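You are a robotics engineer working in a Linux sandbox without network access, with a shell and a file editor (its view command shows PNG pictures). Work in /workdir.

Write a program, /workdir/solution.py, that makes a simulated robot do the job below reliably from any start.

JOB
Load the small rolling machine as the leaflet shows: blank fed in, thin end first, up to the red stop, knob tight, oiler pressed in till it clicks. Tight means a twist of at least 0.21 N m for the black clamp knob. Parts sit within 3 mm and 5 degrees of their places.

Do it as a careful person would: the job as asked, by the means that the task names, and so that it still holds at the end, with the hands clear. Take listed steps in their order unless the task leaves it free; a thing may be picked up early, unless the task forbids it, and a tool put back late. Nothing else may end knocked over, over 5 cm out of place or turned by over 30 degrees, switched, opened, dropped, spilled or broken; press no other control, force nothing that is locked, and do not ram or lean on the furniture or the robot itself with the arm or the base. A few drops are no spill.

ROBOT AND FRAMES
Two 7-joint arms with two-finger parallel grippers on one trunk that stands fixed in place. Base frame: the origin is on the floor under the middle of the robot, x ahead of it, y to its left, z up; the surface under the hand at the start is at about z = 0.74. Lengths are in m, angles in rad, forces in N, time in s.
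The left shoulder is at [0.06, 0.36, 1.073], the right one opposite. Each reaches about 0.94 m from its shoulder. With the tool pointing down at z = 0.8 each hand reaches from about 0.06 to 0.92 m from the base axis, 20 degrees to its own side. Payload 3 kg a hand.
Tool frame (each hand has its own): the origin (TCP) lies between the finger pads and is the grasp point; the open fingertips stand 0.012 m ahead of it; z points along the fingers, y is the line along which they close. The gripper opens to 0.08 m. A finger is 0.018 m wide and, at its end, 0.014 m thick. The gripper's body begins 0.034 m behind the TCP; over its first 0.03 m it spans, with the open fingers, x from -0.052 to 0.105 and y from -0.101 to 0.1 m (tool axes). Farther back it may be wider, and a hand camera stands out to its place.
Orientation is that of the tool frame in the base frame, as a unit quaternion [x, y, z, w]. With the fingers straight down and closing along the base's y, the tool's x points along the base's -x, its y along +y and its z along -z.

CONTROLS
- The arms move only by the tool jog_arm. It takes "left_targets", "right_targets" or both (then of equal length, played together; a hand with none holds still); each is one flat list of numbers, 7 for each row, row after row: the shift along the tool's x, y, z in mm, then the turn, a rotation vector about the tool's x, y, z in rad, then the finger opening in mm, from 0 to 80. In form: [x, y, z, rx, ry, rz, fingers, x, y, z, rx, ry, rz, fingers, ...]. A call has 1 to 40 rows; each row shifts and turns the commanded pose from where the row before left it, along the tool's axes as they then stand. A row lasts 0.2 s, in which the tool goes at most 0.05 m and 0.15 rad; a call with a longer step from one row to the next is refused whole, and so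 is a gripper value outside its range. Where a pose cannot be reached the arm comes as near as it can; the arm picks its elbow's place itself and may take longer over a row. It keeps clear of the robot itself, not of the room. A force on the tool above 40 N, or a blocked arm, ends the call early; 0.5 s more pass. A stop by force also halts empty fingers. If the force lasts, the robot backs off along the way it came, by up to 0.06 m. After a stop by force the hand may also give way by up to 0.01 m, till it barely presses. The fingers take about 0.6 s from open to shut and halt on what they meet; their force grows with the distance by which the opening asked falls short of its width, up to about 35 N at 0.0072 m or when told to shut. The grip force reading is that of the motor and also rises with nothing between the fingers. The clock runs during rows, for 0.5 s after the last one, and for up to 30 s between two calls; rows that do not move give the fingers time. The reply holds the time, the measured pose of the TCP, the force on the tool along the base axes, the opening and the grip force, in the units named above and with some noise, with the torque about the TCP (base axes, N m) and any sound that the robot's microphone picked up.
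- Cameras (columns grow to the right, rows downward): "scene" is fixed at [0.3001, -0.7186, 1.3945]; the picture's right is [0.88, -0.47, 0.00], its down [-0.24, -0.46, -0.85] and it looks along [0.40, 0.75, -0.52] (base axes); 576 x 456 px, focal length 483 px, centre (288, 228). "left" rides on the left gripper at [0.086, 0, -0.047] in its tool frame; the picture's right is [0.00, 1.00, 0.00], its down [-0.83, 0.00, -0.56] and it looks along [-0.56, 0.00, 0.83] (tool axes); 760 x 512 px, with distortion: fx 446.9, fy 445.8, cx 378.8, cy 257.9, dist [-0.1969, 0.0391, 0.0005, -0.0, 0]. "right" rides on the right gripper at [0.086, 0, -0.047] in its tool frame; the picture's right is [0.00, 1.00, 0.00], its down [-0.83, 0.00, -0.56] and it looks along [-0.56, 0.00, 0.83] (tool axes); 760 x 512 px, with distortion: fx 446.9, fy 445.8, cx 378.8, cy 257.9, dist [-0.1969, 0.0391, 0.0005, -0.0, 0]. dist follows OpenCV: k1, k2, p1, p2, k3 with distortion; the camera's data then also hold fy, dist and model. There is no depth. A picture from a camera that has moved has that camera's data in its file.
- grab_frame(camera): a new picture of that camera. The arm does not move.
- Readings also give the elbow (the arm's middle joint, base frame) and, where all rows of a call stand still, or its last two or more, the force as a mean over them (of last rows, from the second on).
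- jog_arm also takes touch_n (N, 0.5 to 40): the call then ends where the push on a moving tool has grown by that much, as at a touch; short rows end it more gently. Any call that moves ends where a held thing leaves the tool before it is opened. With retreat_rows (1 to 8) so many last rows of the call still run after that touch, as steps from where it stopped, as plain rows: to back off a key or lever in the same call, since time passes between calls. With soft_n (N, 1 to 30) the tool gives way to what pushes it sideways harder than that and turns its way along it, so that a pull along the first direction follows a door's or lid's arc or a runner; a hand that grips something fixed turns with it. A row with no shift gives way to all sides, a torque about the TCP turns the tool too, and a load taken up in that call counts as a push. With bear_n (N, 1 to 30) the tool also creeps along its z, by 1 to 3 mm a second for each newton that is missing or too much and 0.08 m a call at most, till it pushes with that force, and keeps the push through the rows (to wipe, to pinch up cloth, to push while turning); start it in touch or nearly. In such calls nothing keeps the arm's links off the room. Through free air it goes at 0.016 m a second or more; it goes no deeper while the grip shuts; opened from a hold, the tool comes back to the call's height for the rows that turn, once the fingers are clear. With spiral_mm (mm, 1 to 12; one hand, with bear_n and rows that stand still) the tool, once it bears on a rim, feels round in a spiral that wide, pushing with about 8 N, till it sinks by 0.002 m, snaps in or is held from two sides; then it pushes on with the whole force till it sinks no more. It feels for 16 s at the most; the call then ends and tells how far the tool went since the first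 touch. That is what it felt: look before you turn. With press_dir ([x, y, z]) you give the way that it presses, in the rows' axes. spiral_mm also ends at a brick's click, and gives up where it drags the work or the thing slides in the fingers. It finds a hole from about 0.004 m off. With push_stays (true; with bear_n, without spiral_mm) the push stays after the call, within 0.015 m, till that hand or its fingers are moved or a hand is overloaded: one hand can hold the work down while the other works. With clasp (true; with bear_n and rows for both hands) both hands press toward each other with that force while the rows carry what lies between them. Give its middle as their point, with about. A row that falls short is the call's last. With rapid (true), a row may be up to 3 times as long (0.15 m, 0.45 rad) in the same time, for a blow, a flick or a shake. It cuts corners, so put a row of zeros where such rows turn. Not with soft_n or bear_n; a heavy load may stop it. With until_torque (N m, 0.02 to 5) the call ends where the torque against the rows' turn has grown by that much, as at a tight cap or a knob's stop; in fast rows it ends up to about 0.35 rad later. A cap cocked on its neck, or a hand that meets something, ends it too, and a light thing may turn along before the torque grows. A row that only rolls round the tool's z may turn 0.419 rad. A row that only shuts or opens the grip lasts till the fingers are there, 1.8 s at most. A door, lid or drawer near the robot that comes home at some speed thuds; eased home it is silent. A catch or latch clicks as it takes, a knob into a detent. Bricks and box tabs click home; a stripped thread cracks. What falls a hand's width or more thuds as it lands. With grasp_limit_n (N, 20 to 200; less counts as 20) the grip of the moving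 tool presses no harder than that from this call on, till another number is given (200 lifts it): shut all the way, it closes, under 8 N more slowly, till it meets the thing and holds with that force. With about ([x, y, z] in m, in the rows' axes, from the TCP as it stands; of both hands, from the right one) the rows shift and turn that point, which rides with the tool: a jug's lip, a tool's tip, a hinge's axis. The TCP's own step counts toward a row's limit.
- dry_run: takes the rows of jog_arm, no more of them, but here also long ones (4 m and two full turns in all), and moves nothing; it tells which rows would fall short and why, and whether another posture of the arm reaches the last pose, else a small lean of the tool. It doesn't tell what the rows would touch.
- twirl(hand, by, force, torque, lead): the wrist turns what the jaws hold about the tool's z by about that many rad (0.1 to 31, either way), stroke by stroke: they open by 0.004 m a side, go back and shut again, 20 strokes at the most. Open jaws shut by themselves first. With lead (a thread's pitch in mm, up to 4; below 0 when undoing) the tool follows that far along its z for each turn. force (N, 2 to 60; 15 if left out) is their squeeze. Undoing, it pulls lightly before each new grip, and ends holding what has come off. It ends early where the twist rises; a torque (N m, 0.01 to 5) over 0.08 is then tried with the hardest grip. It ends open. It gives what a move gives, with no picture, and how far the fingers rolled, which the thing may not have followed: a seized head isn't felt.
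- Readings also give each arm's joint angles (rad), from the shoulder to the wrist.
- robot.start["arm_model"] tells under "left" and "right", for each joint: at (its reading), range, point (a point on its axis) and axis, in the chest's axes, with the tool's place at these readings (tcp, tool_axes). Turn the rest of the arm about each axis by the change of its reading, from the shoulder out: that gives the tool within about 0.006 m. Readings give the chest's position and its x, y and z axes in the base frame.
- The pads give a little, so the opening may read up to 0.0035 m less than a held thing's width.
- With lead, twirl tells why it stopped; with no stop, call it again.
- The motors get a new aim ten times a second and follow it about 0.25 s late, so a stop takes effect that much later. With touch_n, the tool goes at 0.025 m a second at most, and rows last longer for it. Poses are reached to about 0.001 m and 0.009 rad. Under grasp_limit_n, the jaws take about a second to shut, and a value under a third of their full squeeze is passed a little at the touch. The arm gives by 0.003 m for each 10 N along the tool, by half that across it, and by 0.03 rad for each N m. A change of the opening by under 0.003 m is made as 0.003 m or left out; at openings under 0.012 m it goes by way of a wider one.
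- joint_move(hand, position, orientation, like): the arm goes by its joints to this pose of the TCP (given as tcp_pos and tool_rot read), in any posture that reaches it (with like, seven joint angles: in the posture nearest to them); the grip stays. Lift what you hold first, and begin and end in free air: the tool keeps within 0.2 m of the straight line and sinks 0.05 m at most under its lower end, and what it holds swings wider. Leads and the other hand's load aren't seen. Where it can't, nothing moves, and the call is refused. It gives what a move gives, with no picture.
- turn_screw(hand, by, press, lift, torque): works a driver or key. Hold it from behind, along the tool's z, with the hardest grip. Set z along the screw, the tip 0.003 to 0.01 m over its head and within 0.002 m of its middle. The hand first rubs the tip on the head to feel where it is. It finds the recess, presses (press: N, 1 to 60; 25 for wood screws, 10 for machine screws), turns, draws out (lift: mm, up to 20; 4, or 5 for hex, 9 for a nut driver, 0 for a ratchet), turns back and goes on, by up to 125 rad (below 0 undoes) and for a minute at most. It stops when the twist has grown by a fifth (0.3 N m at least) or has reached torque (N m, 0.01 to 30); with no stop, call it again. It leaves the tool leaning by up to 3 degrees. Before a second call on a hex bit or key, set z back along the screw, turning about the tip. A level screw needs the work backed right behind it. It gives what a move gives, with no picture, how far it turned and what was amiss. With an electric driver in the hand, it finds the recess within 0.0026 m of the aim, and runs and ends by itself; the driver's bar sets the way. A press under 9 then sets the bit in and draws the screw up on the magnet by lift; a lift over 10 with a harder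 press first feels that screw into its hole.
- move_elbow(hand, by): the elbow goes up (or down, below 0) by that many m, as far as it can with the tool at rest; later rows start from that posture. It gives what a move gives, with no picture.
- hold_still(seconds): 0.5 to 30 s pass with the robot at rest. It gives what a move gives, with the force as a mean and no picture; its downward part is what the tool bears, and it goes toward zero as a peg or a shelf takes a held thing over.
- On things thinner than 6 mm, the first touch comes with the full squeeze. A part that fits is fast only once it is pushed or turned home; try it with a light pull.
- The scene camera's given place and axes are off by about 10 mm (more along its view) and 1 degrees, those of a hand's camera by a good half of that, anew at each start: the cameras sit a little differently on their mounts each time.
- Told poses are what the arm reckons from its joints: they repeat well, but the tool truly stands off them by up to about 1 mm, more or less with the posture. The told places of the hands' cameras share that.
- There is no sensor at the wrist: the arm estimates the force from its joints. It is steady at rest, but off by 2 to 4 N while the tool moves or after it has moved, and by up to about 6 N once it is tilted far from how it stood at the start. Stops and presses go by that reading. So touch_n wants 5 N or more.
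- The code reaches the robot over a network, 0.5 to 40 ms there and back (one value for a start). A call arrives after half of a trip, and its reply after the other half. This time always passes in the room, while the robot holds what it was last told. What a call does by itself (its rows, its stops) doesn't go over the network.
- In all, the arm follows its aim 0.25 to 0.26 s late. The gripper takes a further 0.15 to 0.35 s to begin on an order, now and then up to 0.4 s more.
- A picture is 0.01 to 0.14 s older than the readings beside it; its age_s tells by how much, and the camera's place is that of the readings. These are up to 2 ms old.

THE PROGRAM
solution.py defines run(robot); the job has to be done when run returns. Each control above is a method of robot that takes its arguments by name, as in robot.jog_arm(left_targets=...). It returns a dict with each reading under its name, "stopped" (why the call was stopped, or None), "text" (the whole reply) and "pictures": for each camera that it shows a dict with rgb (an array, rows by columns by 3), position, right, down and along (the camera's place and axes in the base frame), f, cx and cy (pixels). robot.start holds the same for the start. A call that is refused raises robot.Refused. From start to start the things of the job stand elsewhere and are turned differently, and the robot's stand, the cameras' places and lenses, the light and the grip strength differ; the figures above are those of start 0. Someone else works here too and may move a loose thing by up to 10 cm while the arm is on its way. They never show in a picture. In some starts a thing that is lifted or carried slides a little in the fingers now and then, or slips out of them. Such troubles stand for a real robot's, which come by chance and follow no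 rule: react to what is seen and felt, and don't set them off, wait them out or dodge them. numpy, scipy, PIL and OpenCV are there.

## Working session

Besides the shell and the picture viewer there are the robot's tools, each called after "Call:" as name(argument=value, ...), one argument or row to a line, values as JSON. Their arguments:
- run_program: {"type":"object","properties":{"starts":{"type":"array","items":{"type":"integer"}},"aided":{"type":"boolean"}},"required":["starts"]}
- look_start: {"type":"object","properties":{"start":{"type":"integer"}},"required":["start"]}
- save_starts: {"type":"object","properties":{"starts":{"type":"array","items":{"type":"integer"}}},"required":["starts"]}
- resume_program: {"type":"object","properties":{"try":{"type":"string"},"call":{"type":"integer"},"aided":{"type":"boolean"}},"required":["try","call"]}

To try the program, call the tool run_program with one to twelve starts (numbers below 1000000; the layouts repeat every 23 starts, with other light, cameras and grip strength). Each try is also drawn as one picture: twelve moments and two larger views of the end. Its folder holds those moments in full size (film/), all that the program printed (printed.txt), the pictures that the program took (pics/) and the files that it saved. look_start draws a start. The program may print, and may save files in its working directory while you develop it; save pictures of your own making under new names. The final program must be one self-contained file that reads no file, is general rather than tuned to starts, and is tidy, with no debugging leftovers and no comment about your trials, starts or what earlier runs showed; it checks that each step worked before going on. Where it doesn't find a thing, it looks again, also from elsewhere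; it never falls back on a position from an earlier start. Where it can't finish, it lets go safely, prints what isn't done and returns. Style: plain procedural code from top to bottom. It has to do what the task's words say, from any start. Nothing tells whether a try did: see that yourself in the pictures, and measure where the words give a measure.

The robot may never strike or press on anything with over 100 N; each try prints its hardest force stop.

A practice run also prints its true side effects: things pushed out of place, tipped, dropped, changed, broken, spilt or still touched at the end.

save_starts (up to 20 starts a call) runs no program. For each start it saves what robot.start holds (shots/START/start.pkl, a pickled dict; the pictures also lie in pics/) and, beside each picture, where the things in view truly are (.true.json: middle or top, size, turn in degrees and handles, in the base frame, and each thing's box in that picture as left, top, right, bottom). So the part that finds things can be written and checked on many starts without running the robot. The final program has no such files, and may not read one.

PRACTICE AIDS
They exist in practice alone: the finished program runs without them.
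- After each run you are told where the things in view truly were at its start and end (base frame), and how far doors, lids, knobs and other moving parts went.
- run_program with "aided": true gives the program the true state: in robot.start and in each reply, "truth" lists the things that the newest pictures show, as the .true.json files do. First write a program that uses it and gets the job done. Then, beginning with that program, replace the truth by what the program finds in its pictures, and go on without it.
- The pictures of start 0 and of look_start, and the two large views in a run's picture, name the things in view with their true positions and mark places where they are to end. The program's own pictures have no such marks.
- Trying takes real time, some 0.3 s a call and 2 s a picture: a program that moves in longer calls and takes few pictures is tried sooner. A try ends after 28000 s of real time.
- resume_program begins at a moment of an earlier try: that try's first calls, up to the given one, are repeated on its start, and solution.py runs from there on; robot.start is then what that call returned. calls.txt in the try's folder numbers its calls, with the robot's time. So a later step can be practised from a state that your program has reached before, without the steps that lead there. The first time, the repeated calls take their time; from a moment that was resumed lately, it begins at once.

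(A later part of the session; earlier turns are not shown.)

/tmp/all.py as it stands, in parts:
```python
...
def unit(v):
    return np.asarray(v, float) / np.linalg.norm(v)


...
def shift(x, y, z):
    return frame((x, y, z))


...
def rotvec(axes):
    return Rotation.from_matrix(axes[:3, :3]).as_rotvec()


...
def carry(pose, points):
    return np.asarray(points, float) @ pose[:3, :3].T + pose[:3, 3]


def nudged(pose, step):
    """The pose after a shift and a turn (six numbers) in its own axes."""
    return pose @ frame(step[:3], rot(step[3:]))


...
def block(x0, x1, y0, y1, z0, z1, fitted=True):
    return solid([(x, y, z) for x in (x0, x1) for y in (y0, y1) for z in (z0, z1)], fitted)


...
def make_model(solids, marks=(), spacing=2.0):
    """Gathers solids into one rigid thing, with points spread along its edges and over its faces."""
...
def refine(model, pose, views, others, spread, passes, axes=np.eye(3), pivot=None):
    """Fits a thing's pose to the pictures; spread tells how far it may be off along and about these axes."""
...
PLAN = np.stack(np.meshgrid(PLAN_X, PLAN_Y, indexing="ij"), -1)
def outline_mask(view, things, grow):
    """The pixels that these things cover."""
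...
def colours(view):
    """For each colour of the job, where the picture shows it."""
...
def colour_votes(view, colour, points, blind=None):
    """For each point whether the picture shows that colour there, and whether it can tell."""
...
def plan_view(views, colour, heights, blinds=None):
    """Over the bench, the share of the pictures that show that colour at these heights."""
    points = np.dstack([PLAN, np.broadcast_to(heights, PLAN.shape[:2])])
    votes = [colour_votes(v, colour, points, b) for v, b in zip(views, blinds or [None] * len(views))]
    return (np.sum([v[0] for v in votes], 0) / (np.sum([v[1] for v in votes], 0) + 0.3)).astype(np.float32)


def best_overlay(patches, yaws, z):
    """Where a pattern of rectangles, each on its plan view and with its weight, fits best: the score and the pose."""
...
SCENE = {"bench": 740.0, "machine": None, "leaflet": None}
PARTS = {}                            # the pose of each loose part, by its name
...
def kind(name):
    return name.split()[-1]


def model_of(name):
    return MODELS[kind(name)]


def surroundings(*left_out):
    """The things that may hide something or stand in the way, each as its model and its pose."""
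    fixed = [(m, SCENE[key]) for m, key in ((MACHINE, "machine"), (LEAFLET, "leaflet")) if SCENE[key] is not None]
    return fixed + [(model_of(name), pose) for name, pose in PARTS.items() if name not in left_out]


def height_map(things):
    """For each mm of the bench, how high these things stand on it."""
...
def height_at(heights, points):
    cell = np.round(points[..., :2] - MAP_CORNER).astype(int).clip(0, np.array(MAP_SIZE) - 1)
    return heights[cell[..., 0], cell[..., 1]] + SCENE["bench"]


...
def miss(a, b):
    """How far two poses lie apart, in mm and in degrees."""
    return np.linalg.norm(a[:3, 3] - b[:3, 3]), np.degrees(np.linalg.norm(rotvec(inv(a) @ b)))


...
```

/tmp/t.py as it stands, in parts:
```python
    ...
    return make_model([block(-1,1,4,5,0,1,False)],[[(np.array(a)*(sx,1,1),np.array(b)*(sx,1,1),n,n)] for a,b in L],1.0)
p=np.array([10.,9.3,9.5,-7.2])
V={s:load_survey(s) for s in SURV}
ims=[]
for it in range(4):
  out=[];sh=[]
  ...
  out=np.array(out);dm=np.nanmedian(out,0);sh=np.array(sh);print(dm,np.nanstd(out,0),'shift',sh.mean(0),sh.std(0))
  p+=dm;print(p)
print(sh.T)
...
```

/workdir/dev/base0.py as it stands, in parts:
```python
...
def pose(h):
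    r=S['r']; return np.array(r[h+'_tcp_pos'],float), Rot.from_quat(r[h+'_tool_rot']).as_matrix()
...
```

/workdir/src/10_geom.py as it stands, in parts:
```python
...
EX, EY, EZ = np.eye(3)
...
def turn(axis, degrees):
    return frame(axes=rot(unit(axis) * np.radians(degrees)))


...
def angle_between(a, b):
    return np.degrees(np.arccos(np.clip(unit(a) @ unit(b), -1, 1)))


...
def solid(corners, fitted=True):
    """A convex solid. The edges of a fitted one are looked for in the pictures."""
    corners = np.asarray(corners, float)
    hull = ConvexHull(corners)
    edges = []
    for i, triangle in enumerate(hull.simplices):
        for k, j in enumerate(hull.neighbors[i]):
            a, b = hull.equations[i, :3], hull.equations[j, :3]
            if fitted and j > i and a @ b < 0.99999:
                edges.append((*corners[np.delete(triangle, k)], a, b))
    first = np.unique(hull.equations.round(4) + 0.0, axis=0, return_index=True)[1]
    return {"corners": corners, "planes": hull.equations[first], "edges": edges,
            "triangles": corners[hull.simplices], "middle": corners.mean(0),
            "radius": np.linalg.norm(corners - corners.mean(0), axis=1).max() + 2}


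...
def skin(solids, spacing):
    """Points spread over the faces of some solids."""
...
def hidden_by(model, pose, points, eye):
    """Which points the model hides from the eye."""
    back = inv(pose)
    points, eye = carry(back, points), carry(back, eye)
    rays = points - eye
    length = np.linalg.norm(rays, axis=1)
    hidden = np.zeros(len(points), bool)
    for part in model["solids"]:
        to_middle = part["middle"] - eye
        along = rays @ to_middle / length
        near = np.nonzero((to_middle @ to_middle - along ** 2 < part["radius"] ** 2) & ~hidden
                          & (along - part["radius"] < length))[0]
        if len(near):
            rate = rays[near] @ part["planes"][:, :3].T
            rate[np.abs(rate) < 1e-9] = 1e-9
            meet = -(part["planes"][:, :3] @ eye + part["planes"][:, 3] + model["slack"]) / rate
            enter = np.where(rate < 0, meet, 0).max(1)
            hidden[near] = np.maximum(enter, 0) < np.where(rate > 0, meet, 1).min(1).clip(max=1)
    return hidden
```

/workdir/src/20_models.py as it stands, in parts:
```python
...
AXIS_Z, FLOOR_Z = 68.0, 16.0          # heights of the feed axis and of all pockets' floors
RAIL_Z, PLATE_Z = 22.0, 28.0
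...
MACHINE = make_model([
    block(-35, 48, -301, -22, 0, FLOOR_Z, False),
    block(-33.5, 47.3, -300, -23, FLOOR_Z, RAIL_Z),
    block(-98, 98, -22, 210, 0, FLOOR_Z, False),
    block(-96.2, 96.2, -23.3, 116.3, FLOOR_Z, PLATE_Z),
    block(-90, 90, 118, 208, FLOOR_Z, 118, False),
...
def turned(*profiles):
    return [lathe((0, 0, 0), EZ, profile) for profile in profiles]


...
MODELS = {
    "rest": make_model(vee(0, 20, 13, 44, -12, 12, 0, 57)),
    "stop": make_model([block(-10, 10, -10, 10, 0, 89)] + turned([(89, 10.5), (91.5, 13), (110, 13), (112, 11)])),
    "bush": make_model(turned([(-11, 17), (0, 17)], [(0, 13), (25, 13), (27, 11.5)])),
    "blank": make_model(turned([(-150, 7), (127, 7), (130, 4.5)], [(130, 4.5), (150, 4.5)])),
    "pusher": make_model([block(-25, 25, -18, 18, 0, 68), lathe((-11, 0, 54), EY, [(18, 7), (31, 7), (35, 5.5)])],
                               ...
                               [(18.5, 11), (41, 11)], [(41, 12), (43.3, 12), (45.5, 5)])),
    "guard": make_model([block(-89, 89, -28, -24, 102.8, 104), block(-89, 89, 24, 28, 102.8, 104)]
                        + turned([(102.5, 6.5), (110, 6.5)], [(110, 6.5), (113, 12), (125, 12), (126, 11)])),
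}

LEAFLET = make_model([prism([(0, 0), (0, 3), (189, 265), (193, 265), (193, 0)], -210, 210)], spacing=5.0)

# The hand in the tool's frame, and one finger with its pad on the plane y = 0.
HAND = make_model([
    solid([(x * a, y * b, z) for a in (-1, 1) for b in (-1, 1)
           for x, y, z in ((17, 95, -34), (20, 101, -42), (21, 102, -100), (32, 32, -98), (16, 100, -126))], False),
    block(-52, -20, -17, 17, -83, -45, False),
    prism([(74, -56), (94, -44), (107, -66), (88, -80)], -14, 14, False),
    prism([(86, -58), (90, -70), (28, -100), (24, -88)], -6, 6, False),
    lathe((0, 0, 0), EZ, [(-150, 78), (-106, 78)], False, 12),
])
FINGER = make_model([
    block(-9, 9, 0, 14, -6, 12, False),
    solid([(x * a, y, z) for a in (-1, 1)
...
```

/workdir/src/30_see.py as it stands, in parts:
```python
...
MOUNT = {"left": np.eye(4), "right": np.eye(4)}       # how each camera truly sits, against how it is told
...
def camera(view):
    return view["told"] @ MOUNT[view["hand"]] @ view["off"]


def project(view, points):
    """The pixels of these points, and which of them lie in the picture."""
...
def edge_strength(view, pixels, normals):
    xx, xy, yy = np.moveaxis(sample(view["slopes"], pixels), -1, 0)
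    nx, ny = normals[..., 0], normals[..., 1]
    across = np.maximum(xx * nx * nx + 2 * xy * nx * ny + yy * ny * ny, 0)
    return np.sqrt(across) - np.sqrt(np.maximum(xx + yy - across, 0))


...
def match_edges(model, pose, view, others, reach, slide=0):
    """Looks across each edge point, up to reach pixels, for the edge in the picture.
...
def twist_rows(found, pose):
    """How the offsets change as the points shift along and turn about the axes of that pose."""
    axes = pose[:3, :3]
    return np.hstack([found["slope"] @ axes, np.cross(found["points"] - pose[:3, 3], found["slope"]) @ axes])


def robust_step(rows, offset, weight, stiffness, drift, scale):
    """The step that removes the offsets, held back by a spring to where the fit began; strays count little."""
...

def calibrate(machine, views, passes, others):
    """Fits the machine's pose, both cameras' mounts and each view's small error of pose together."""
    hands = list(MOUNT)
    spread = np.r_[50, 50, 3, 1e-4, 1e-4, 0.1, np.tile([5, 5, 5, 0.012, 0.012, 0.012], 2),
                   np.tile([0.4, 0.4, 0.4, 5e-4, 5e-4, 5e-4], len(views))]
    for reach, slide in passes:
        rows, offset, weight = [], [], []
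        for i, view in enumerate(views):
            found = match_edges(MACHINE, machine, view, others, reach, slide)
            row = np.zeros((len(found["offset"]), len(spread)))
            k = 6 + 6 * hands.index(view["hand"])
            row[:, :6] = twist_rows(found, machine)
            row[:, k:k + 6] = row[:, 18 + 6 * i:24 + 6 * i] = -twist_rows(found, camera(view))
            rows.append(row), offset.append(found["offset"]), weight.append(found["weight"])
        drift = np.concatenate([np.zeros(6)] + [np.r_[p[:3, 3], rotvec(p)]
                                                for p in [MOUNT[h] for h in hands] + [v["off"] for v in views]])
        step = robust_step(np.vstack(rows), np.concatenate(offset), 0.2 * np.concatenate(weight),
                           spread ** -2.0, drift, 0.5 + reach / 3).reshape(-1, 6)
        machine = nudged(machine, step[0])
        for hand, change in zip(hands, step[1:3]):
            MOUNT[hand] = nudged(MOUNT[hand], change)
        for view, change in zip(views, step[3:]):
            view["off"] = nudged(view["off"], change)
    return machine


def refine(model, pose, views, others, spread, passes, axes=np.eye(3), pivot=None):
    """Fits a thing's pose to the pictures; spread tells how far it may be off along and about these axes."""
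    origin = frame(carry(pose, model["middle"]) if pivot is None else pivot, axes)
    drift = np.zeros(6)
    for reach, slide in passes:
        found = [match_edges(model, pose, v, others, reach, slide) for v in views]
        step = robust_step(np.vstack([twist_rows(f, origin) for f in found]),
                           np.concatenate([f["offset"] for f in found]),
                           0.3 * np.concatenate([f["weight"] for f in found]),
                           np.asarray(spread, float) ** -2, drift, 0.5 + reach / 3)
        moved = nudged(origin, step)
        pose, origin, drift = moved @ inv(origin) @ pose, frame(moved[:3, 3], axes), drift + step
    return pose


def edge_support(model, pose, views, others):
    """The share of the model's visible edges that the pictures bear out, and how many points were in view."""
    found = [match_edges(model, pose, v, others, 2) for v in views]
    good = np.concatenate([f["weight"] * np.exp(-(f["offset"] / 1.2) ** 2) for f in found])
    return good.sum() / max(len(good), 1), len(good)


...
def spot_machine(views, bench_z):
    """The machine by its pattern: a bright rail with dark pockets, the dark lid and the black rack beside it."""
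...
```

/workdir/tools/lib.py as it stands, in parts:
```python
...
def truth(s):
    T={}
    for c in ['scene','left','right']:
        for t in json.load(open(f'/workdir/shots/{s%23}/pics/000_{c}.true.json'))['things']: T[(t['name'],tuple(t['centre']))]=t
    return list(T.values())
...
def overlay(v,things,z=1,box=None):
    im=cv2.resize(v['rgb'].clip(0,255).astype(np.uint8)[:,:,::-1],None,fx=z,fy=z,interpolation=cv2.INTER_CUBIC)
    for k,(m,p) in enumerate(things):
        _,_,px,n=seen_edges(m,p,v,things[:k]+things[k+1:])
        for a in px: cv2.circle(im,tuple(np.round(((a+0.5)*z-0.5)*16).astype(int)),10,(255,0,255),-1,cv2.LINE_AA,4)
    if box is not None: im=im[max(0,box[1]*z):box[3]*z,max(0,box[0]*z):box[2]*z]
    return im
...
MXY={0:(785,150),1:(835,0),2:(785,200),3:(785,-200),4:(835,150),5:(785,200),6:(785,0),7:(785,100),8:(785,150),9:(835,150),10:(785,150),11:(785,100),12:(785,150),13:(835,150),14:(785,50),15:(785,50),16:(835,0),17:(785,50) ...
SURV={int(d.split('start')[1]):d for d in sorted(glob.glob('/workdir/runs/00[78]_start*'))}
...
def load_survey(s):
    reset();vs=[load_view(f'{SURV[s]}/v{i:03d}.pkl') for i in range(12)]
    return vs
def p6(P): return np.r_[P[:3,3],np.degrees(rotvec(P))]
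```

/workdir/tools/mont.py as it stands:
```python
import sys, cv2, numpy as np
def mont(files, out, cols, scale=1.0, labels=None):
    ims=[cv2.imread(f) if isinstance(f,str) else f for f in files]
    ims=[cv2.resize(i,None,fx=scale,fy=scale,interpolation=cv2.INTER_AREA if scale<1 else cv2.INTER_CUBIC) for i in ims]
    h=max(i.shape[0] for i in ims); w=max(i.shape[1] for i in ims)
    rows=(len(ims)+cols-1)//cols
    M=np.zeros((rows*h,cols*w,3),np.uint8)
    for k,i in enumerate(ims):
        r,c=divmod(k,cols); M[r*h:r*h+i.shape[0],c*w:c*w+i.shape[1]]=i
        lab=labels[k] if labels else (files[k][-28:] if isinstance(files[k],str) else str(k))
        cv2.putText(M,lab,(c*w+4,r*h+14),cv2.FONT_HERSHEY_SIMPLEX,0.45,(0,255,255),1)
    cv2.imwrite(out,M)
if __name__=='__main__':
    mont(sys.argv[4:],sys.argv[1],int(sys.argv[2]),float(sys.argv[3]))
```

View /workdir/view/o.png

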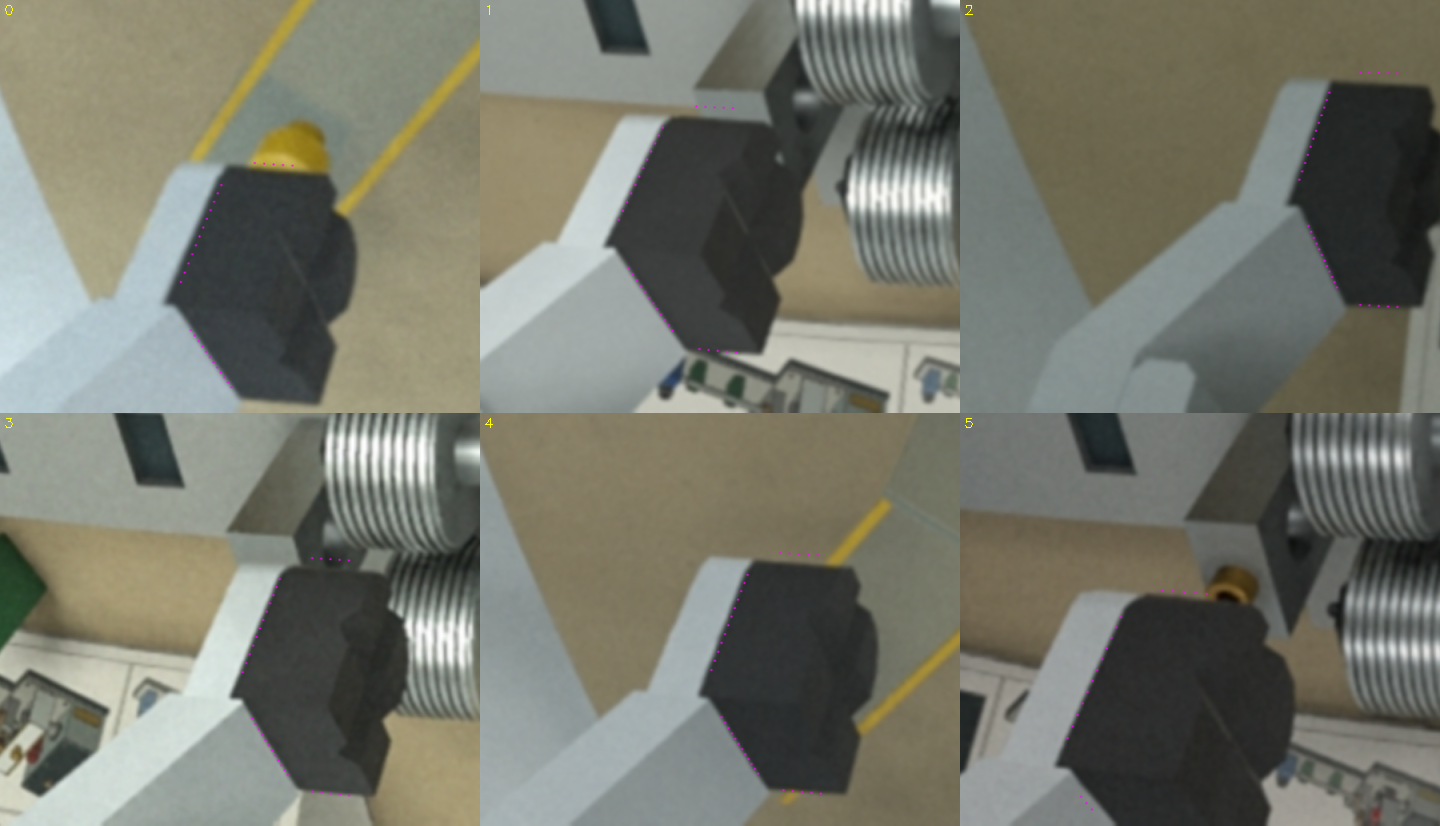

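```bash
cd /workdir && sed -i 's/^p=np.array(\[10.,9.3,9.5,-7.2\])/p=np.array([10.4,9.6,8.0,-7.6])/; s/for it in range(4):/for it in range(6):/; s/  p+=dm;print(p)/  m=CAMERA_IN_TOOL[:3,:3]@sh.mean(0);p+=dm;print(p,"tool shift",m)/' /tmp/t.py && python /tmp/t.py 2>&1 | grep -v -e Warn -e nanmed
```

```text
[ 0.01 -0.05 -0.02 -0.14] [0.08 0.21 0.14 0.17] shift [-0.36  0.21 -2.16] [1.07 0.61 0.7 ]
[10.41  9.55  7.98 -7.74] tool shift [ 1.04 -0.36 -1.9 ]
[ 0.04 -0.07 -0.07 -0.06] [0.09 0.19 0.14 0.17] shift [-0.36  0.24 -2.24] [1.08 0.61 0.71]
[10.45  9.48  7.9  -7.79] tool shift [ 1.06 -0.36 -1.99]
[ 0.03 -0.04 -0.06 -0.06] [0.09 0.18 0.16 0.12] shift [-0.36  0.24 -2.27] [1.06 0.6  0.71]
[10.48  9.44  7.84 -7.86] tool shift [ 1.08 -0.36 -2.02]
[ 0.02 -0.04 -0.06 -0.05] [0.1  0.19 0.16 0.13] shift [-0.35  0.25 -2.32] [1.06 0.6  0.69]
[10.5   9.4   7.78 -7.91] tool shift [ 1.1  -0.35 -2.06]
[-0.   -0.02 -0.03 -0.04] [0.1  0.19 0.16 0.12] shift [-0.36  0.27 -2.35] [1.05 0.6  0.7 ]
[10.5   9.38  7.75 -7.95] tool shift [ 1.09 -0.36 -2.1 ]
[ 0.01 -0.01 -0.04 -0.03] [0.1  0.19 0.16 0.13] shift [-0.35  0.29 -2.37] [1.06 0.6  0.69]
[10.5   9.37  7.71 -7.99] tool shift [ 1.09 -0.35 -2.13]
[[ 1.5   1.08 -0.91 -1.55  0.55 -0.56  0.83 -0.16  0.69 -0.61 -0.56 -1.34  1.08 -0.3   1.02  0.22 -1.63 -1.16 -1.73 -2.07 -0.56 -1.55]
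 [-0.01  0.57  1.33 -0.12 -0.2   0.75  0.28  0.11  1.28  0.91 -0.6   0.03  1.89 -0.07 -0.61  0.09  0.38  0.22 -0.11  0.2   0.13 -0.01]
 [-1.68 -2.19 -2.82 -1.6  -3.06 -3.16 -1.22 -0.96 -2.6  -1.57 -3.16 -2.58 -2.98 -2.21 -2.49 -1.77 -2.25 -2.34 -3.48 -1.9  -3.23 -2.93]]
```

```bash
cd /workdir && python - <<'EOF'
import re
s=open('src/20_models.py').read()
s+='''
# The sharp edges of each finger's black pad, on the side that the camera sees.
PAD_EDGES = [((8.75, 9.8, -4), (8.75, 9.8, 7)), ((-6, 8.7, -6.4), (6, 8.7, -6.4)),
             ((8.75, 3, 9.05), (8.75, 8, 9.05)), ((-8.75, 3, -6.3), (-8.75, 8, -6.3))]
PADS = [make_model([block(-1, 1, 4, 5, 0, 1, False)],
                   [[(*np.multiply(edge, (side, 1, 1)), *[unit((side, 0, -1))] * 2) for edge in PAD_EDGES]], 1.0)
        for side in (1, -1)]
'''
open('src/20_models.py','w').write(s)
s=open('src/30_see.py').read()
a=s.index('def calibrate');b=s.index('def refine')
s=s[:a]+'''def calibrate(machine, views, others):
    """Fits the machine's pose, both cameras' mounts and each view's small error of pose together.

    Once the machine has brought a mount near, the pads of the fingers pin it to the tool."""
    hands = list(MOUNT)
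    spread = np.r_[50, 50, 3, 1e-4, 1e-4, 0.1, np.tile([6, 6, 10, 0.012, 0.012, 0.012], 2),
                   np.tile([0.6, 0.6, 0.6, 8e-4, 8e-4, 8e-4], len(views))]
    for reach, slide, pad_slide in ((3, 24, 0), (3, 12, 0), (3, 6, 0), (3, 0, 0), (3, 0, 16), (3, 0, 4), (2, 0, 1), (2, 0, 1)):
        rows, offset, weight = [], [], []
        for i, view in enumerate(views):
            found = [match_edges(MACHINE, machine, view, others, reach, slide)]
            bare = {**view, "fingers": [], "off": np.eye(4)}
            if pad_slide:
                found += [match_edges(pad, pose, bare, [], reach, pad_slide) for pad, (_, pose) in zip(PADS, view["fingers"])]
            for edges in found:
                row = np.zeros((len(edges["offset"]), len(spread)))
                mount = 6 + 6 * hands.index(view["hand"])
                row[:, mount:mount + 6] = -twist_rows(edges, camera(view))
                if edges is found[0]:
                    row[:, :6], row[:, 18 + 6 * i:24 + 6 * i] = twist_rows(edges, machine), row[:, mount:mount + 6]
                rows.append(row), offset.append(edges["offset"]), weight.append(edges["weight"])
        drift = np.concatenate([np.zeros(6)] + [np.r_[p[:3, 3], rotvec(p)]
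                                                for p in [MOUNT[h] for h in hands] + [v["off"] for v in views]])
        step = robust_step(np.vstack(rows), np.concatenate(offset), 0.2 * np.concatenate(weight),
                           spread ** -2.0, drift, 0.5 + max(reach, pad_slide) / 3).reshape(-1, 6)
        machine = nudged(machine, step[0])
        for hand, change in zip(hands, step[1:3]):
            MOUNT[hand] = nudged(MOUNT[hand], change)
        for view, change in zip(views, step[3:]):
            view["off"] = nudged(view["off"], change)
    return machine


'''+s[b:]
open('src/30_see.py','w').write(s)
EOF
cat > /tmp/t.py <<'EOF'
exec(open('/workdir/tools/lib.py').read())
C={}
for s in SURV:
    vs=load_survey(s);t=time.time()
    sc2,M=spot_machine(vs[2:],740.)
    M=calibrate(M,vs[2:],[])
    C[s]=(M,dict(MOUNT))
    off=np.array([p6(v['off']) for v in vs[2:]])
    print(s,p6(M)-np.r_[MXY[s],740,0,0,0],p6(MOUNT['left']),p6(MOUNT['right']),'%.2f'%edge_support(MACHINE,M,vs[2:],[])[0],off.std(0))
pickle.dump(C,open('tools/cals.pkl','wb'))
EOF
python /tmp/t.py
```

```text
0 [-0.87 -1.6  -0.21 -0.01  0.   -0.15] [ 8.67  3.12 -6.39  0.66 -0.19  0.89] [ 2.37 -2.02 -5.16  0.35  0.41  0.01] 0.72 [0.47 0.44 0.41 0.02 0.03 0.04]
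1 [-1.13  0.44  0.05 -0.    0.    0.19] [ 2.9  -0.24 -5.82 -0.29  0.3  -0.09] [3.4  9.73 4.49 0.04 0.03 0.03] 0.71 [0.32 0.53 0.59 0.02 0.02 0.02]
3 [  0.24  -1.81 -13.41   0.    -0.01   0.33] [ -1.69 -11.95   1.67   0.13  -0.36  -0.62] [-11.15   0.56  -3.55   0.21   0.29   0.1 ] 0.65 [0.73 1.2  0.74 0.03 0.03 0.02]
13 [-0.14 -1.37  0.32 -0.01 -0.   -0.12] [ 3.2  -0.77 -1.03 -0.5   0.2   0.33] [ 0.3  -7.49  1.45 -0.54 -0.05 -0.22] 0.75 [0.28 0.45 0.27 0.02 0.02 0.02]
14 [-0.76 -0.46  0.02 -0.01 -0.    0.07] [ 7.69  0.71  7.3   0.13 -0.32  0.45] [  0.49  -2.87 -12.8    0.42   0.22   0.11] 0.74 [0.25 0.51 0.42 0.02 0.02 0.03]
15 [-0.99 -0.17  0.05 -0.   -0.    0.08] [ -1.98  -4.53 -10.17  -0.38  -0.47  -0.33] [-5.11 -6.92 -8.37 -0.6  -0.79  0.5 ] 0.70 [0.34 0.38 0.32 0.02 0.01 0.02]
21 [-0.99 -0.44  0.59 -0.02 -0.    0.09] [ 0.34 -0.61 -8.64 -0.44  0.27  0.14] [ 0.16 -1.08 -3.6   0.02 -0.04  0.11] 0.75 [0.53 0.6  0.35 0.02 0.02 0.03]
22 [-0.27 -0.85  0.26 -0.01 -0.   -0.1 ] [-0.85  0.67 11.55 -0.21  0.13  0.23] [-0.94 -2.69 -8.49 -0.4   0.61  0.05] 0.78 [0.37 0.4  0.26 0.02 0.01 0.02]
5 [-0.66  0.44  0.33 -0.    0.    0.16] [-4.02  2.9   2.3  -0.1  -0.2  -0.48] [-4.67  5.36 -8.07 -0.33  0.22 -0.29] 0.75 [0.39 0.35 0.49 0.01 0.01 0.03]
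7 [-0.18  0.48  0.36  0.    0.    0.2 ] [-5.33  5.37  5.98 -0.19  0.09  0.35] [-2.58 -0.56 -7.19  0.25  0.19 -0.1 ] 0.77 [0.4  0.57 0.5  0.03 0.02 0.02]
8 [-0.88  0.18  1.05 -0.   -0.    0.13] [ -3.22   2.31 -10.16  -0.22  -0.24   0.02] [-0.4   0.22 -3.61 -0.33 -0.03 -0.26] 0.76 [0.36 0.41 0.25 0.02 0.02 0.02]
```

```bash
cd /workdir && python - <<'EOF'
s=open('src/30_see.py').read()
a=s.index('def calibrate');b=s.index('def refine')
s=s[:a]+'''def find_mount(hand, views):
    """Sets a camera's mount roughly, by where its pictures show the pads of the open fingers."""
    views = [v for v in views if v["hand"] == hand]
    MOUNT[hand] = np.eye(4)
    steady = cv2.GaussianBlur(np.median([v["slopes"] for v in views], axis=0), (0, 0), 2.5)
    view = {**views[0], "fingers": [], "slopes": steady}
    fingers = [(pad, pose) for pad, (_, pose) in zip(PADS, views[0]["fingers"])]
    points = np.vstack([carry(pose, pad["at"][::2]) for pad, pose in fingers])
    ways = np.vstack([pad["way"][::2] @ pose[:3, :3].T for pad, pose in fingers])
    shifts = np.mgrid[-21:21.1:1.4, -21:21.1:1.4, -32:32.1:2].reshape(3, -1).T
    points = points - (shifts @ view["told"][:3, :3].T)[:, None]
    pixels, inside = project(view, points)
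    along = project(view, points + ways)[0] - pixels
    normals = along[..., ::-1] * (1, -1) / np.linalg.norm(along, axis=-1, keepdims=True)
    gain = (edge_strength(view, pixels, normals).clip(0, 0.1) * inside).sum(1)
    MOUNT[hand] = shift(*shifts[gain.argmax()])


def calibrate(machine, views, others):
    """Fits the machine's pose, both cameras' mounts and each view's small error of pose together."""
    hands = list(MOUNT)
    spread = np.r_[50, 50, 3, 1e-4, 1e-4, 0.1, np.tile([10, 10, 15, 0.012, 0.012, 0.012], 2),
                   np.tile([0.6, 0.6, 0.6, 8e-4, 8e-4, 8e-4], len(views))]
    for reach, slide in ((3, 20), (3, 12), (3, 6), (3, 3), (3, 0), (2, 0), (2, 0)):
        rows, offset, weight = [], [], []
        for i, view in enumerate(views):
            bare = {**view, "fingers": [], "off": np.eye(4)}
            found = [match_edges(MACHINE, machine, view, others, reach, slide)]
            found += [match_edges(pad, pose, bare, [], reach, slide // 3) for pad, (_, pose) in zip(PADS, view["fingers"])]
            for edges in found:
                row = np.zeros((len(edges["offset"]), len(spread)))
                mount = 6 + 6 * hands.index(view["hand"])
                row[:, mount:mount + 6] = -twist_rows(edges, camera(view))
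                if edges is found[0]:
                    row[:, :6], row[:, 18 + 6 * i:24 + 6 * i] = twist_rows(edges, machine), row[:, mount:mount + 6]
                rows.append(row), offset.append(edges["offset"]), weight.append(edges["weight"])
        drift = np.concatenate([np.zeros(6)] + [np.r_[p[:3, 3], rotvec(p)]
                                                for p in [MOUNT[h] for h in hands] + [v["off"] for v in views]])
        step = robust_step(np.vstack(rows), np.concatenate(offset), 0.2 * np.concatenate(weight),
                           spread ** -2.0, drift, 0.5 + max(reach, slide / 2) / 3).reshape(-1, 6)
        machine = nudged(machine, step[0])
        for hand, change in zip(hands, step[1:3]):
            MOUNT[hand] = nudged(MOUNT[hand], change)
        for view, change in zip(views, step[3:]):
            view["off"] = nudged(view["off"], change)
    return machine


'''+s[b:]
open('src/30_see.py','w').write(s)
EOF
cat > /tmp/t.py <<'EOF'
exec(open('/workdir/tools/lib.py').read())
C={}
for s in SURV:
    vs=load_survey(s);t=time.time()
    for h in MOUNT: find_mount(h,vs[:2])
    m1={h:MOUNT[h][:3,3] for h in MOUNT}
    for h in MOUNT: find_mount(h,vs[2:])
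    m0={h:MOUNT[h][:3,3] for h in MOUNT};t=time.time()-t
    sc2,M=spot_machine(vs[2:],740.)
    M=calibrate(M,vs[2:],[])
    C[s]=(M,dict(MOUNT))
    print(s,p6(M)-np.r_[MXY[s],740,0,0,0],*[(m0[h]-MOUNT[h][:3,3]).round(1) for h in MOUNT],*[(m1[h]-MOUNT[h][:3,3]).round(1) for h in MOUNT],'%.2f %.1f'%(edge_support(MACHINE,M,vs[2:],[])[0],t))
pickle.dump(C,open('tools/cals.pkl','wb'))
EOF
python /tmp/t.py
```

```text
0 [-0.88 -1.6  -0.22 -0.01  0.01 -0.15] [-1.7 -0.3  0.4] [ 1.9 -0.7 -0.9] [-0.3 -0.3  0.4] [0.5 0.7 1.1] 0.72 2.1
1 [-1.14  0.43  0.06 -0.    0.    0.19] [-0.1  0.2 -0.1] [ 0.8  0.1 -0.5] [-0.1  0.2 -0.1] [-0.6  0.1 -0.5] 0.71 2.0
3 [-0.02 -0.8   1.05  0.   -0.01 -0.  ] [-1.5  0.4  0.6] [ 0.6 -0.3 -0.4] [-0.1 -1.   0.6] [ 0.6 -0.3 -0.4] 0.75 1.8
13 [-0.14 -1.38  0.34 -0.01 -0.   -0.12] [-0.4  2.2  1.1] [ 1.1  0.5 -1.4] [-0.4  0.8 -0.9] [1.1 1.9 0.6] 0.75 1.9
14 [-0.8  -0.38  0.08 -0.01 -0.    0.07] [-2.2  0.7  0.8] [0.9 0.1 0.8] [-2.2  0.7  0.8] [ 0.9 -1.3 -1.2] 0.74 2.0
15 [-0.99 -0.17  0.05 -0.   -0.    0.08] [-0.8  0.3  0.2] [-1.9  1.3  0.4] [-0.8  0.3  0.2] [-1.9  1.3 -1.6] 0.70 2.1
21 [-0.99 -0.44  0.6  -0.02 -0.    0.09] [-0.4  0.6  0.7] [-0.1 -0.3 -0.4] [-0.4  0.6  0.7] [-0.1 -0.3 -0.4] 0.75 1.9
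22 [-0.28 -0.85  0.25 -0.01 -0.   -0.09] [-0.6  0.7  0.5] [ 0.9 -0.1 -1.5] [-0.6  0.7  0.5] [0.9 1.3 0.5] 0.78 2.0
5 [-0.67  0.45  0.31 -0.    0.    0.16] [-0.2 -0.1 -0.3] [0.5 1.7 0.1] [-0.2 -0.1 -0.3] [0.5 0.3 0.1] 0.75 1.9
7 [-0.15  0.51  0.32  0.    0.    0.22] [-0.2 -1.2  0. ] [-0.1 -1.  -1. ] [-0.2  0.2  0. ] [-0.1 -1.  -1. ] 0.77 1.9
8 [-0.89  0.19  1.04 -0.   -0.    0.13] [-1.  -0.9 -1.8] [ 0.4  1.2 -0.4] [-1.   0.5  0.2] [ 0.4  1.2 -0.4] 0.76 1.9
```

```bash
cd /workdir && python - <<'EOF'
s=open('src/20_models.py').read()
s=s.replace('''    "guard": make_model([block(-89, 89, -28, -24, 102.8, 104), block(-89, 89, 24, 28, 102.8, 104)]
                        + turned([(102.5, 6.5), (110, 6.5)], [(110, 6.5), (113, 12), (125, 12), (126, 11)])),
}
''','''    "guard": make_model([block(-89, 89, -28, -24, 102.8, 104), block(-89, 89, 24, 28, 102.8, 104)]
                        + turned([(102.5, 6.5), (110, 6.5)], [(110, 6.5), (113, 12), (125, 12), (126, 11)])
                        + [{**pane, "clear": True} for pane in (block(-89, -84, -28, 28, 0, 102), block(84, 89, -28, 28, 0, 102),
                                                                block(-89, 89, -28, 28, 98, 102, False))]),
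}

# Each part's colour, with the solids that have it, and into how many like sectors it falls about its z.
PAINT = {"rest": ("green", [0, 1]), "stop": ("red", [0, 1]), "bush": ("gold", [0, 1]), "blank": ("grey", [0, 1]),
         "pusher": ("blue", [0]), "knob": ("black", [1]), "oiler": ("gold", [0, 1, 2, 3, 4]), "guard": ("gold", [0, 1, 3])}
SECTORS = {"rest": 2, "stop": 4, "bush": 36, "blank": 36, "pusher": 1, "knob": 6, "oiler": 36, "guard": 2}

# The ways in which each part can lie, as turns from its upright; the first is how it is laid out.
STANCES = {"rest": [(EX, 0), (EX, 90), (EY, 90), (EX, 180)], "stop": [(EX, 0), (EX, 88), (EX, 180)],
           "bush": [(EX, 99), (EX, 0), (EX, 180)], "blank": [(EX, 90)],
           "pusher": [(EX, 0), (EX, 90), (EY, 90), (EY, -90), (EX, 180), (EX, -65)],
           "knob": [(EX, 0), (EX, 180), (EX, 50)], "oiler": [(EX, 90), (EX, 180)], "guard": [(EX, 0), (EX, 90)]}
''')
open('src/20_models.py','w').write(s)
s=open('src/10_geom.py').read()
s=s.replace('''"triangles": corners[hull.simplices], "middle": corners.mean(0),''','''"triangles": corners[hull.simplices], "middle": corners.mean(0), "clear": False,''')
s=s.replace('''        if len(near):
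            rate''','''        if len(near) and not part["clear"]:
            rate''')
open('src/10_geom.py','w').write(s)
EOF
cat > src/60_find.py <<'EOF'

# ---------------------------------------------------------------- finding the parts

VOXEL = 3.0
ROUGH = [(3, 8), (3, 4), (3, 0), (2, 0)]
PAINTED = {k: skin([MODELS[k]["solids"][i] for i in solids], 7.0) for k, (_, solids) in PAINT.items()}
SKINS = {k: skin(model["solids"], 5.0) for k, model in MODELS.items()}


def stance(part_kind, axis, degrees):
    """The part as it lies on a level top, with its middle over the origin."""
    pose = turn(axis, degrees)
    middle = carry(pose, MODELS[part_kind]["middle"])
    return shift(-middle[0], -middle[1], -carry(pose, MODELS[part_kind]["corners"])[:, 2].min()) @ pose


def middle_of(name, pose=None):
    return carry(PARTS[name] if pose is None else pose, model_of(name)["middle"])


def blind_spots(view, colour):
    """The pixels in which the machine or the leaflet may pass for a part of that colour."""
    if colour not in ("black", "grey"):
        return None
    return outline_mask(view, surroundings(*PARTS), 2)


def colour_share(views, colour, points, blinds):
    votes = [colour_votes(view, colour, points, blind) for view, blind in zip(views, blinds)]
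    return np.sum([v[0] for v in votes], 0) / (np.sum([v[1] for v in votes], 0) + 0.3)


def merit(part_kind, pose, views, others):
    """How well the pictures bear out the part at this pose, by its edges and by its colour: 0 to 1."""
    model, shown, counted = MODELS[part_kind], 0, 1
    points = carry(pose, PAINTED[part_kind])
    for view in views:
        votes, counts = colour_votes(view, PAINT[part_kind][0], points)
        for other, other_pose in others:
            counts[counts] = ~hidden_by(other, other_pose, points[counts], camera(view)[:3, 3])
        shown, counted = shown + (votes & counts).sum(), counted + counts.sum()
    support, count = edge_support(model, pose, views, others)
    return support * min(1.0, shown / counted / 0.6) * min(1.0, count / 25)


def settle(part_kind, pose, views, others, spread=5.0):
    """Fits a part that lies still: free across the bench, nearly fixed in height and tilt."""
    return refine(MODELS[part_kind], pose, views, others, [spread, spread, 1.5, 0.02, 0.02, 0.15], ROUGH)


def guesses_at(part_kind, spot, views, blinds, ground):
    """The poses near this spot that lay most of the part within its colour, for each way it can lie."""
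    half = int((MODELS[part_kind]["radius"] + 24) / VOXEL)
    corner = np.array([*(spot - half * VOXEL), SCENE["bench"]])
    size = np.array([2 * half + 1, 2 * half + 1, int((2 * MODELS[part_kind]["radius"] + 30) / VOXEL)]).clip(max=(99, 99, 54))
    share = colour_share(views, PAINT[part_kind][0], np.moveaxis(np.indices(size), 0, -1) * VOXEL + corner, blinds)
    share = ndimage.gaussian_filter(share, 0.7)
    span = 45 if part_kind == "stop" else 18
    offsets = np.mgrid[-span:span + 1:3, -span:span + 1:3, :1].reshape(3, -1).T + (*spot, SCENE["bench"])
    guesses = []
    for number, lie in enumerate(STANCES[part_kind]):
        period = 360 // SECTORS[part_kind] if lie[1] % 180 == 0 else 360
        tries = []
        for yaw in range(0, period, 10):
            pose = turn(EZ, yaw) @ stance(part_kind, *lie)
            lowest = carry(pose, SKINS[part_kind])
            lowest = lowest[lowest[:, 2] < 12][::3] + offsets[:, None]
            places = offsets + np.outer((height_at(ground, lowest) - lowest[..., 2]).max(1).clip(0), EZ)
            cells = np.round((carry(pose, PAINTED[part_kind][::2]) + places[:, None] - corner) / VOXEL).astype(int).clip(0, size - 1)
            gain = share[cells[..., 0], cells[..., 1], cells[..., 2]].mean(1)
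            tries.append((gain.max() * (0.95 if number else 1), yaw, shift(*places[gain.argmax()]) @ pose))
        gains = np.array([t[0] for t in tries])
        peaks = [t for t, top in zip(tries, ndimage.maximum_filter1d(gains, 5, mode="wrap")) if t[0] >= top]
        guesses += sorted(peaks, key=lambda t: -t[0])[:2 if number else 4]
    best = max(g[0] for g in guesses)
    return [g[2] for g in sorted(guesses, key=lambda g: -g[0])[:6] if g[0] > max(0.8 * best, 0.15)]


def blank_guesses(views):
    """The blank shows as a long bright strip with nothing bright beside it, at whatever height it lies."""
    found = []
    for z in (7, 16, 26, 35, AXIS_Z):
        grey = plan_view(views, "grey", SCENE["bench"] + z)
        strip = [(grey, (-150, 150, -4, 4), 1.0), (grey, (-150, 150, 12, 20), -0.6), (grey, (-150, 150, -20, -12), -0.6)]
        pose = best_overlay(strip, range(0, 180, 4), SCENE["bench"] + z)[1]
        yaw = np.degrees(np.arctan2(pose[1, 0], pose[0, 0]))
        found.append(best_overlay(strip, yaw + np.arange(-3, 4), SCENE["bench"] + z))
    return [pose @ turn(EZ, flip) @ turn(EZ, 90) @ turn(EX, 90) @ shift(0, 0, along)
            for _, pose in sorted(found, key=lambda f: -f[0])[:2] for flip in (0, 180) for along in (-10, 0, 10)]


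def search(part_kind, views, others, near=None):
    """Where the pictures show a part of this kind: a list of (merit, pose), the best first."""
    colour = PAINT[part_kind][0]
    if part_kind == "blank":
        groups = [blank_guesses(views)]
    else:
        blinds = [blind_spots(view, colour) for view in views]
        ground = cv2.erode(height_map(surroundings(*PARTS)), np.ones((7, 7)))
        heights = (118, 28) if part_kind == "guard" else (14, 38) if part_kind in ("rest", "pusher", "stop") else (15,)
        floor = height_at(ground, PLAN).clip(max=SCENE["bench"] + (0 if part_kind == "guard" else PLATE_Z))
        plan = ndimage.gaussian_filter(np.max([plan_view(views, colour, floor + z, blinds) for z in heights], 0), 2.0)
        if near is not None:
            plan[np.linalg.norm(PLAN - near[:2], axis=-1) > 160] = 0
        peaks = np.nonzero((plan >= ndimage.maximum_filter(plan, 11)) & (plan > max(0.2, 0.45 * plan.max())))
        spots = PLAN[peaks][np.argsort(-plan[peaks])][:6]
        groups = [guesses_at(part_kind, spot, views, blinds, ground) for spot in spots]
    found = []
    for guesses in filter(len, groups):
        seeing = [v for v in views if project(v, carry(guesses[0], MODELS[part_kind]["corners"]))[1].any()]
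        fits = [settle(part_kind, guess, seeing, others) for guess in guesses] if seeing else []
        found += sorted(((merit(part_kind, fit, seeing, others), fit) for fit in fits), key=lambda f: -f[0])[:1]
    return sorted(found, key=lambda f: -f[0])


def find_leaflet(views):
    """The leaflet by the edge where the bench's colour gives way to paper, then by its outline."""
    others = [(MACHINE, SCENE["machine"])]
    blinds = [outline_mask(view, others, 2) for view in views]
    bench = plan_view(views, "bench", SCENE["bench"], blinds)
    paper = plan_view(views, "grey", SCENE["bench"], blinds)
    paper[(PLAN[..., 0] < SCENE["machine"][0, 3] + 40)] = 0
    _, pose = best_overlay([(bench, (-24, -4, -210, 210), 1.0), (bench, (4, 60, -210, 210), -1.0), (paper, (4, 60, -210, 210), 0.5),
                            (bench, (0, 40, 215, 245), 0.3), (bench, (0, 40, -245, -215), 0.3)], range(-30, 31, 3), SCENE["bench"])
    return refine(LEAFLET, pose, views, others, [10, 20, 0.1, 1e-3, 1e-3, 0.05], [(3, 20), (3, 10), (3, 4), (2, 0)])
EOF
cat >> tools/lib.py <<'EOF'
KIND={'green vee rest':'rest','red depth stop':'stop','bronze guide bush':'bush','short steel blank':'blank','blue pusher block':'pusher','clear die guard':'guard','black clamp knob':'knob','brass drip oiler':'oiler'}
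def true_pose(t):
    k=KIND[t['name']];y=t['yaw']
    if k in('rest','pusher','guard'): R=turn(EZ,y+90)
    elif k in('stop','knob'): R=turn(EZ,y)
    elif k=='bush': R=turn(EZ,y+90)@turn(EX,90+t['tilt'])
    elif k=='blank': R=turn(EZ,y-90)@turn(EX,90)
    else: R=turn(EZ,y-90)@turn(EX,90)
    return shift(*(np.array(t['centre'])*1000-carry(R,MODELS[k]['middle'])))@R
def true_parts(s):
    P={}
    for t in truth(s):
        if t['name'] in KIND:
            k=KIND[t['name']]
            P[('front rest' if 'front rest' not in P else 'rear rest') if k=='rest' else k]=true_pose(t)
    return P
def perr(k,A,B):
    d=carry(A,MODELS[k]['middle'])-carry(B,MODELS[k]['middle'])
    a=angle_between(A[:3,2],B[:3,2]) if SECTORS[k]==36 else min(miss(A@turn(EZ,360/SECTORS[k]*i),B)[1] for i in range(SECTORS[k]))
    return d,a
def calibrated(s):
    vs=load_survey(s)
    for h in MOUNT: find_mount(h,vs[:2])
    for v in vs[:2]: colours(v)
    SCENE['machine']=calibrate(spot_machine(vs[2:],740.)[1],vs[2:],[]);SCENE['bench']=SCENE['machine'][2,3]
    return vs[2:]
EOF
cat > /tmp/t.py <<'EOF'
exec(open('/workdir/tools/lib.py').read())
for s in map(int,sys.argv[1:]):
    vs=calibrated(s);T=true_parts(s);t=time.time()
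    L=SCENE['leaflet']=find_leaflet(vs)
    print('==',s,'leaflet',carry(L,(95,0,0))[:2].round(),p6(L)[5].round()-90,'%.2f'%edge_support(LEAFLET,L,vs,surroundings()[:1])[0],'%.1fs'%(time.time()-t))
    for k in ('pusher','stop','rest','guard','blank','bush','oiler','knob'):
        t=time.time();F=search(k,vs,surroundings());o=''
        for m,P in F[:3]:
            d,a=min((perr(k,P,B) for n,B in T.items() if kind(n)==k),key=lambda e:np.linalg.norm(e[0]))
            o+='  %.2f '%m+('(%.1f %.1f %.1f|%.0f)'%(*d,a) if np.linalg.norm(d)<30 else 'x')
        print('%-7s%.1fs'%(k,time.time()-t),o)
        for n,(m,P) in zip(['front rest','rear rest'] if k=='rest' else [k],F): PARTS[n]=P
    mont([overlay(v,surroundings()[1:]) for v in vs],f'view/d{s}.png',4,0.62)
EOF
python /tmp/t.py 0 1 15
```

```text
== 0 leaflet [1088.   40.] -89.0 0.44 0.9s
pusher 1.2s   0.67 (-1.4 -0.5 1.1|0)
stop   0.9s   0.69 (-0.7 -0.1 0.7|1)
rest   1.3s   0.73 (-0.9 -0.4 0.4|1)  0.67 (-1.5 -1.2 0.1|1)
guard  4.7s   0.57 (-2.2 -2.0 1.0|0)  0.04 x  0.03 x
blank  6.0s   0.73 (-1.4 -1.2 -0.5|0)
bush   1.1s   0.59 (0.2 -0.6 -0.7|161)  0.21 x  0.02 x
oiler  1.0s   0.43 (-0.1 -0.9 1.2|1)  0.32 x  0.01 x
knob   1.8s   0.60 (-2.4 -0.4 0.6|30)  0.10 x  0.10 x
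== 1 leaflet [1053. -203.] -91.0 0.50 1.0s
pusher 1.4s   0.73 (-0.4 0.2 0.1|0)
stop   0.9s   0.51 (-1.7 0.1 0.6|1)
rest   1.4s   0.73 (-0.5 -0.2 -0.1|1)  0.70 (-0.8 -0.3 0.0|0)
guard  3.9s   0.28 (-1.6 -1.7 1.3|4)  0.14 x  0.05 x
blank  6.1s   0.68 (-0.3 0.3 -0.6|0)
bush   1.8s   0.54 (-1.6 1.1 -0.1|161)  0.18 x  0.02 x
oiler  1.4s   0.43 (-1.6 0.6 0.2|58)  0.21 x  0.02 x
knob   1.5s   0.60 (-0.6 0.5 -0.2|30)  0.30 x  0.27 x
== 15 leaflet [ 980. -283.] -94.0 0.49 0.9s
pusher 1.2s   0.72 (-0.2 -0.5 0.3|0)
stop   1.0s   0.57 (-1.5 0.4 1.4|0)
rest   1.4s   0.62 (-1.8 0.3 0.3|1)  0.60 (-0.5 -0.1 0.0|1)
guard  3.6s   0.41 (0.2 -0.4 -0.2|1)  0.04 x  0.04 x
blank  5.5s   0.46 (-0.1 -0.6 3.2|2)
bush   1.9s   0.49 (-1.5 0.9 0.3|177)  0.21 x  0.02 x
oiler  1.5s   0.37 x  0.36 (-1.9 0.2 -0.5|1)  0.01 x
knob   1.7s   0.51 (-0.7 0.1 -0.2|29)  0.31 x  0.23 x
```

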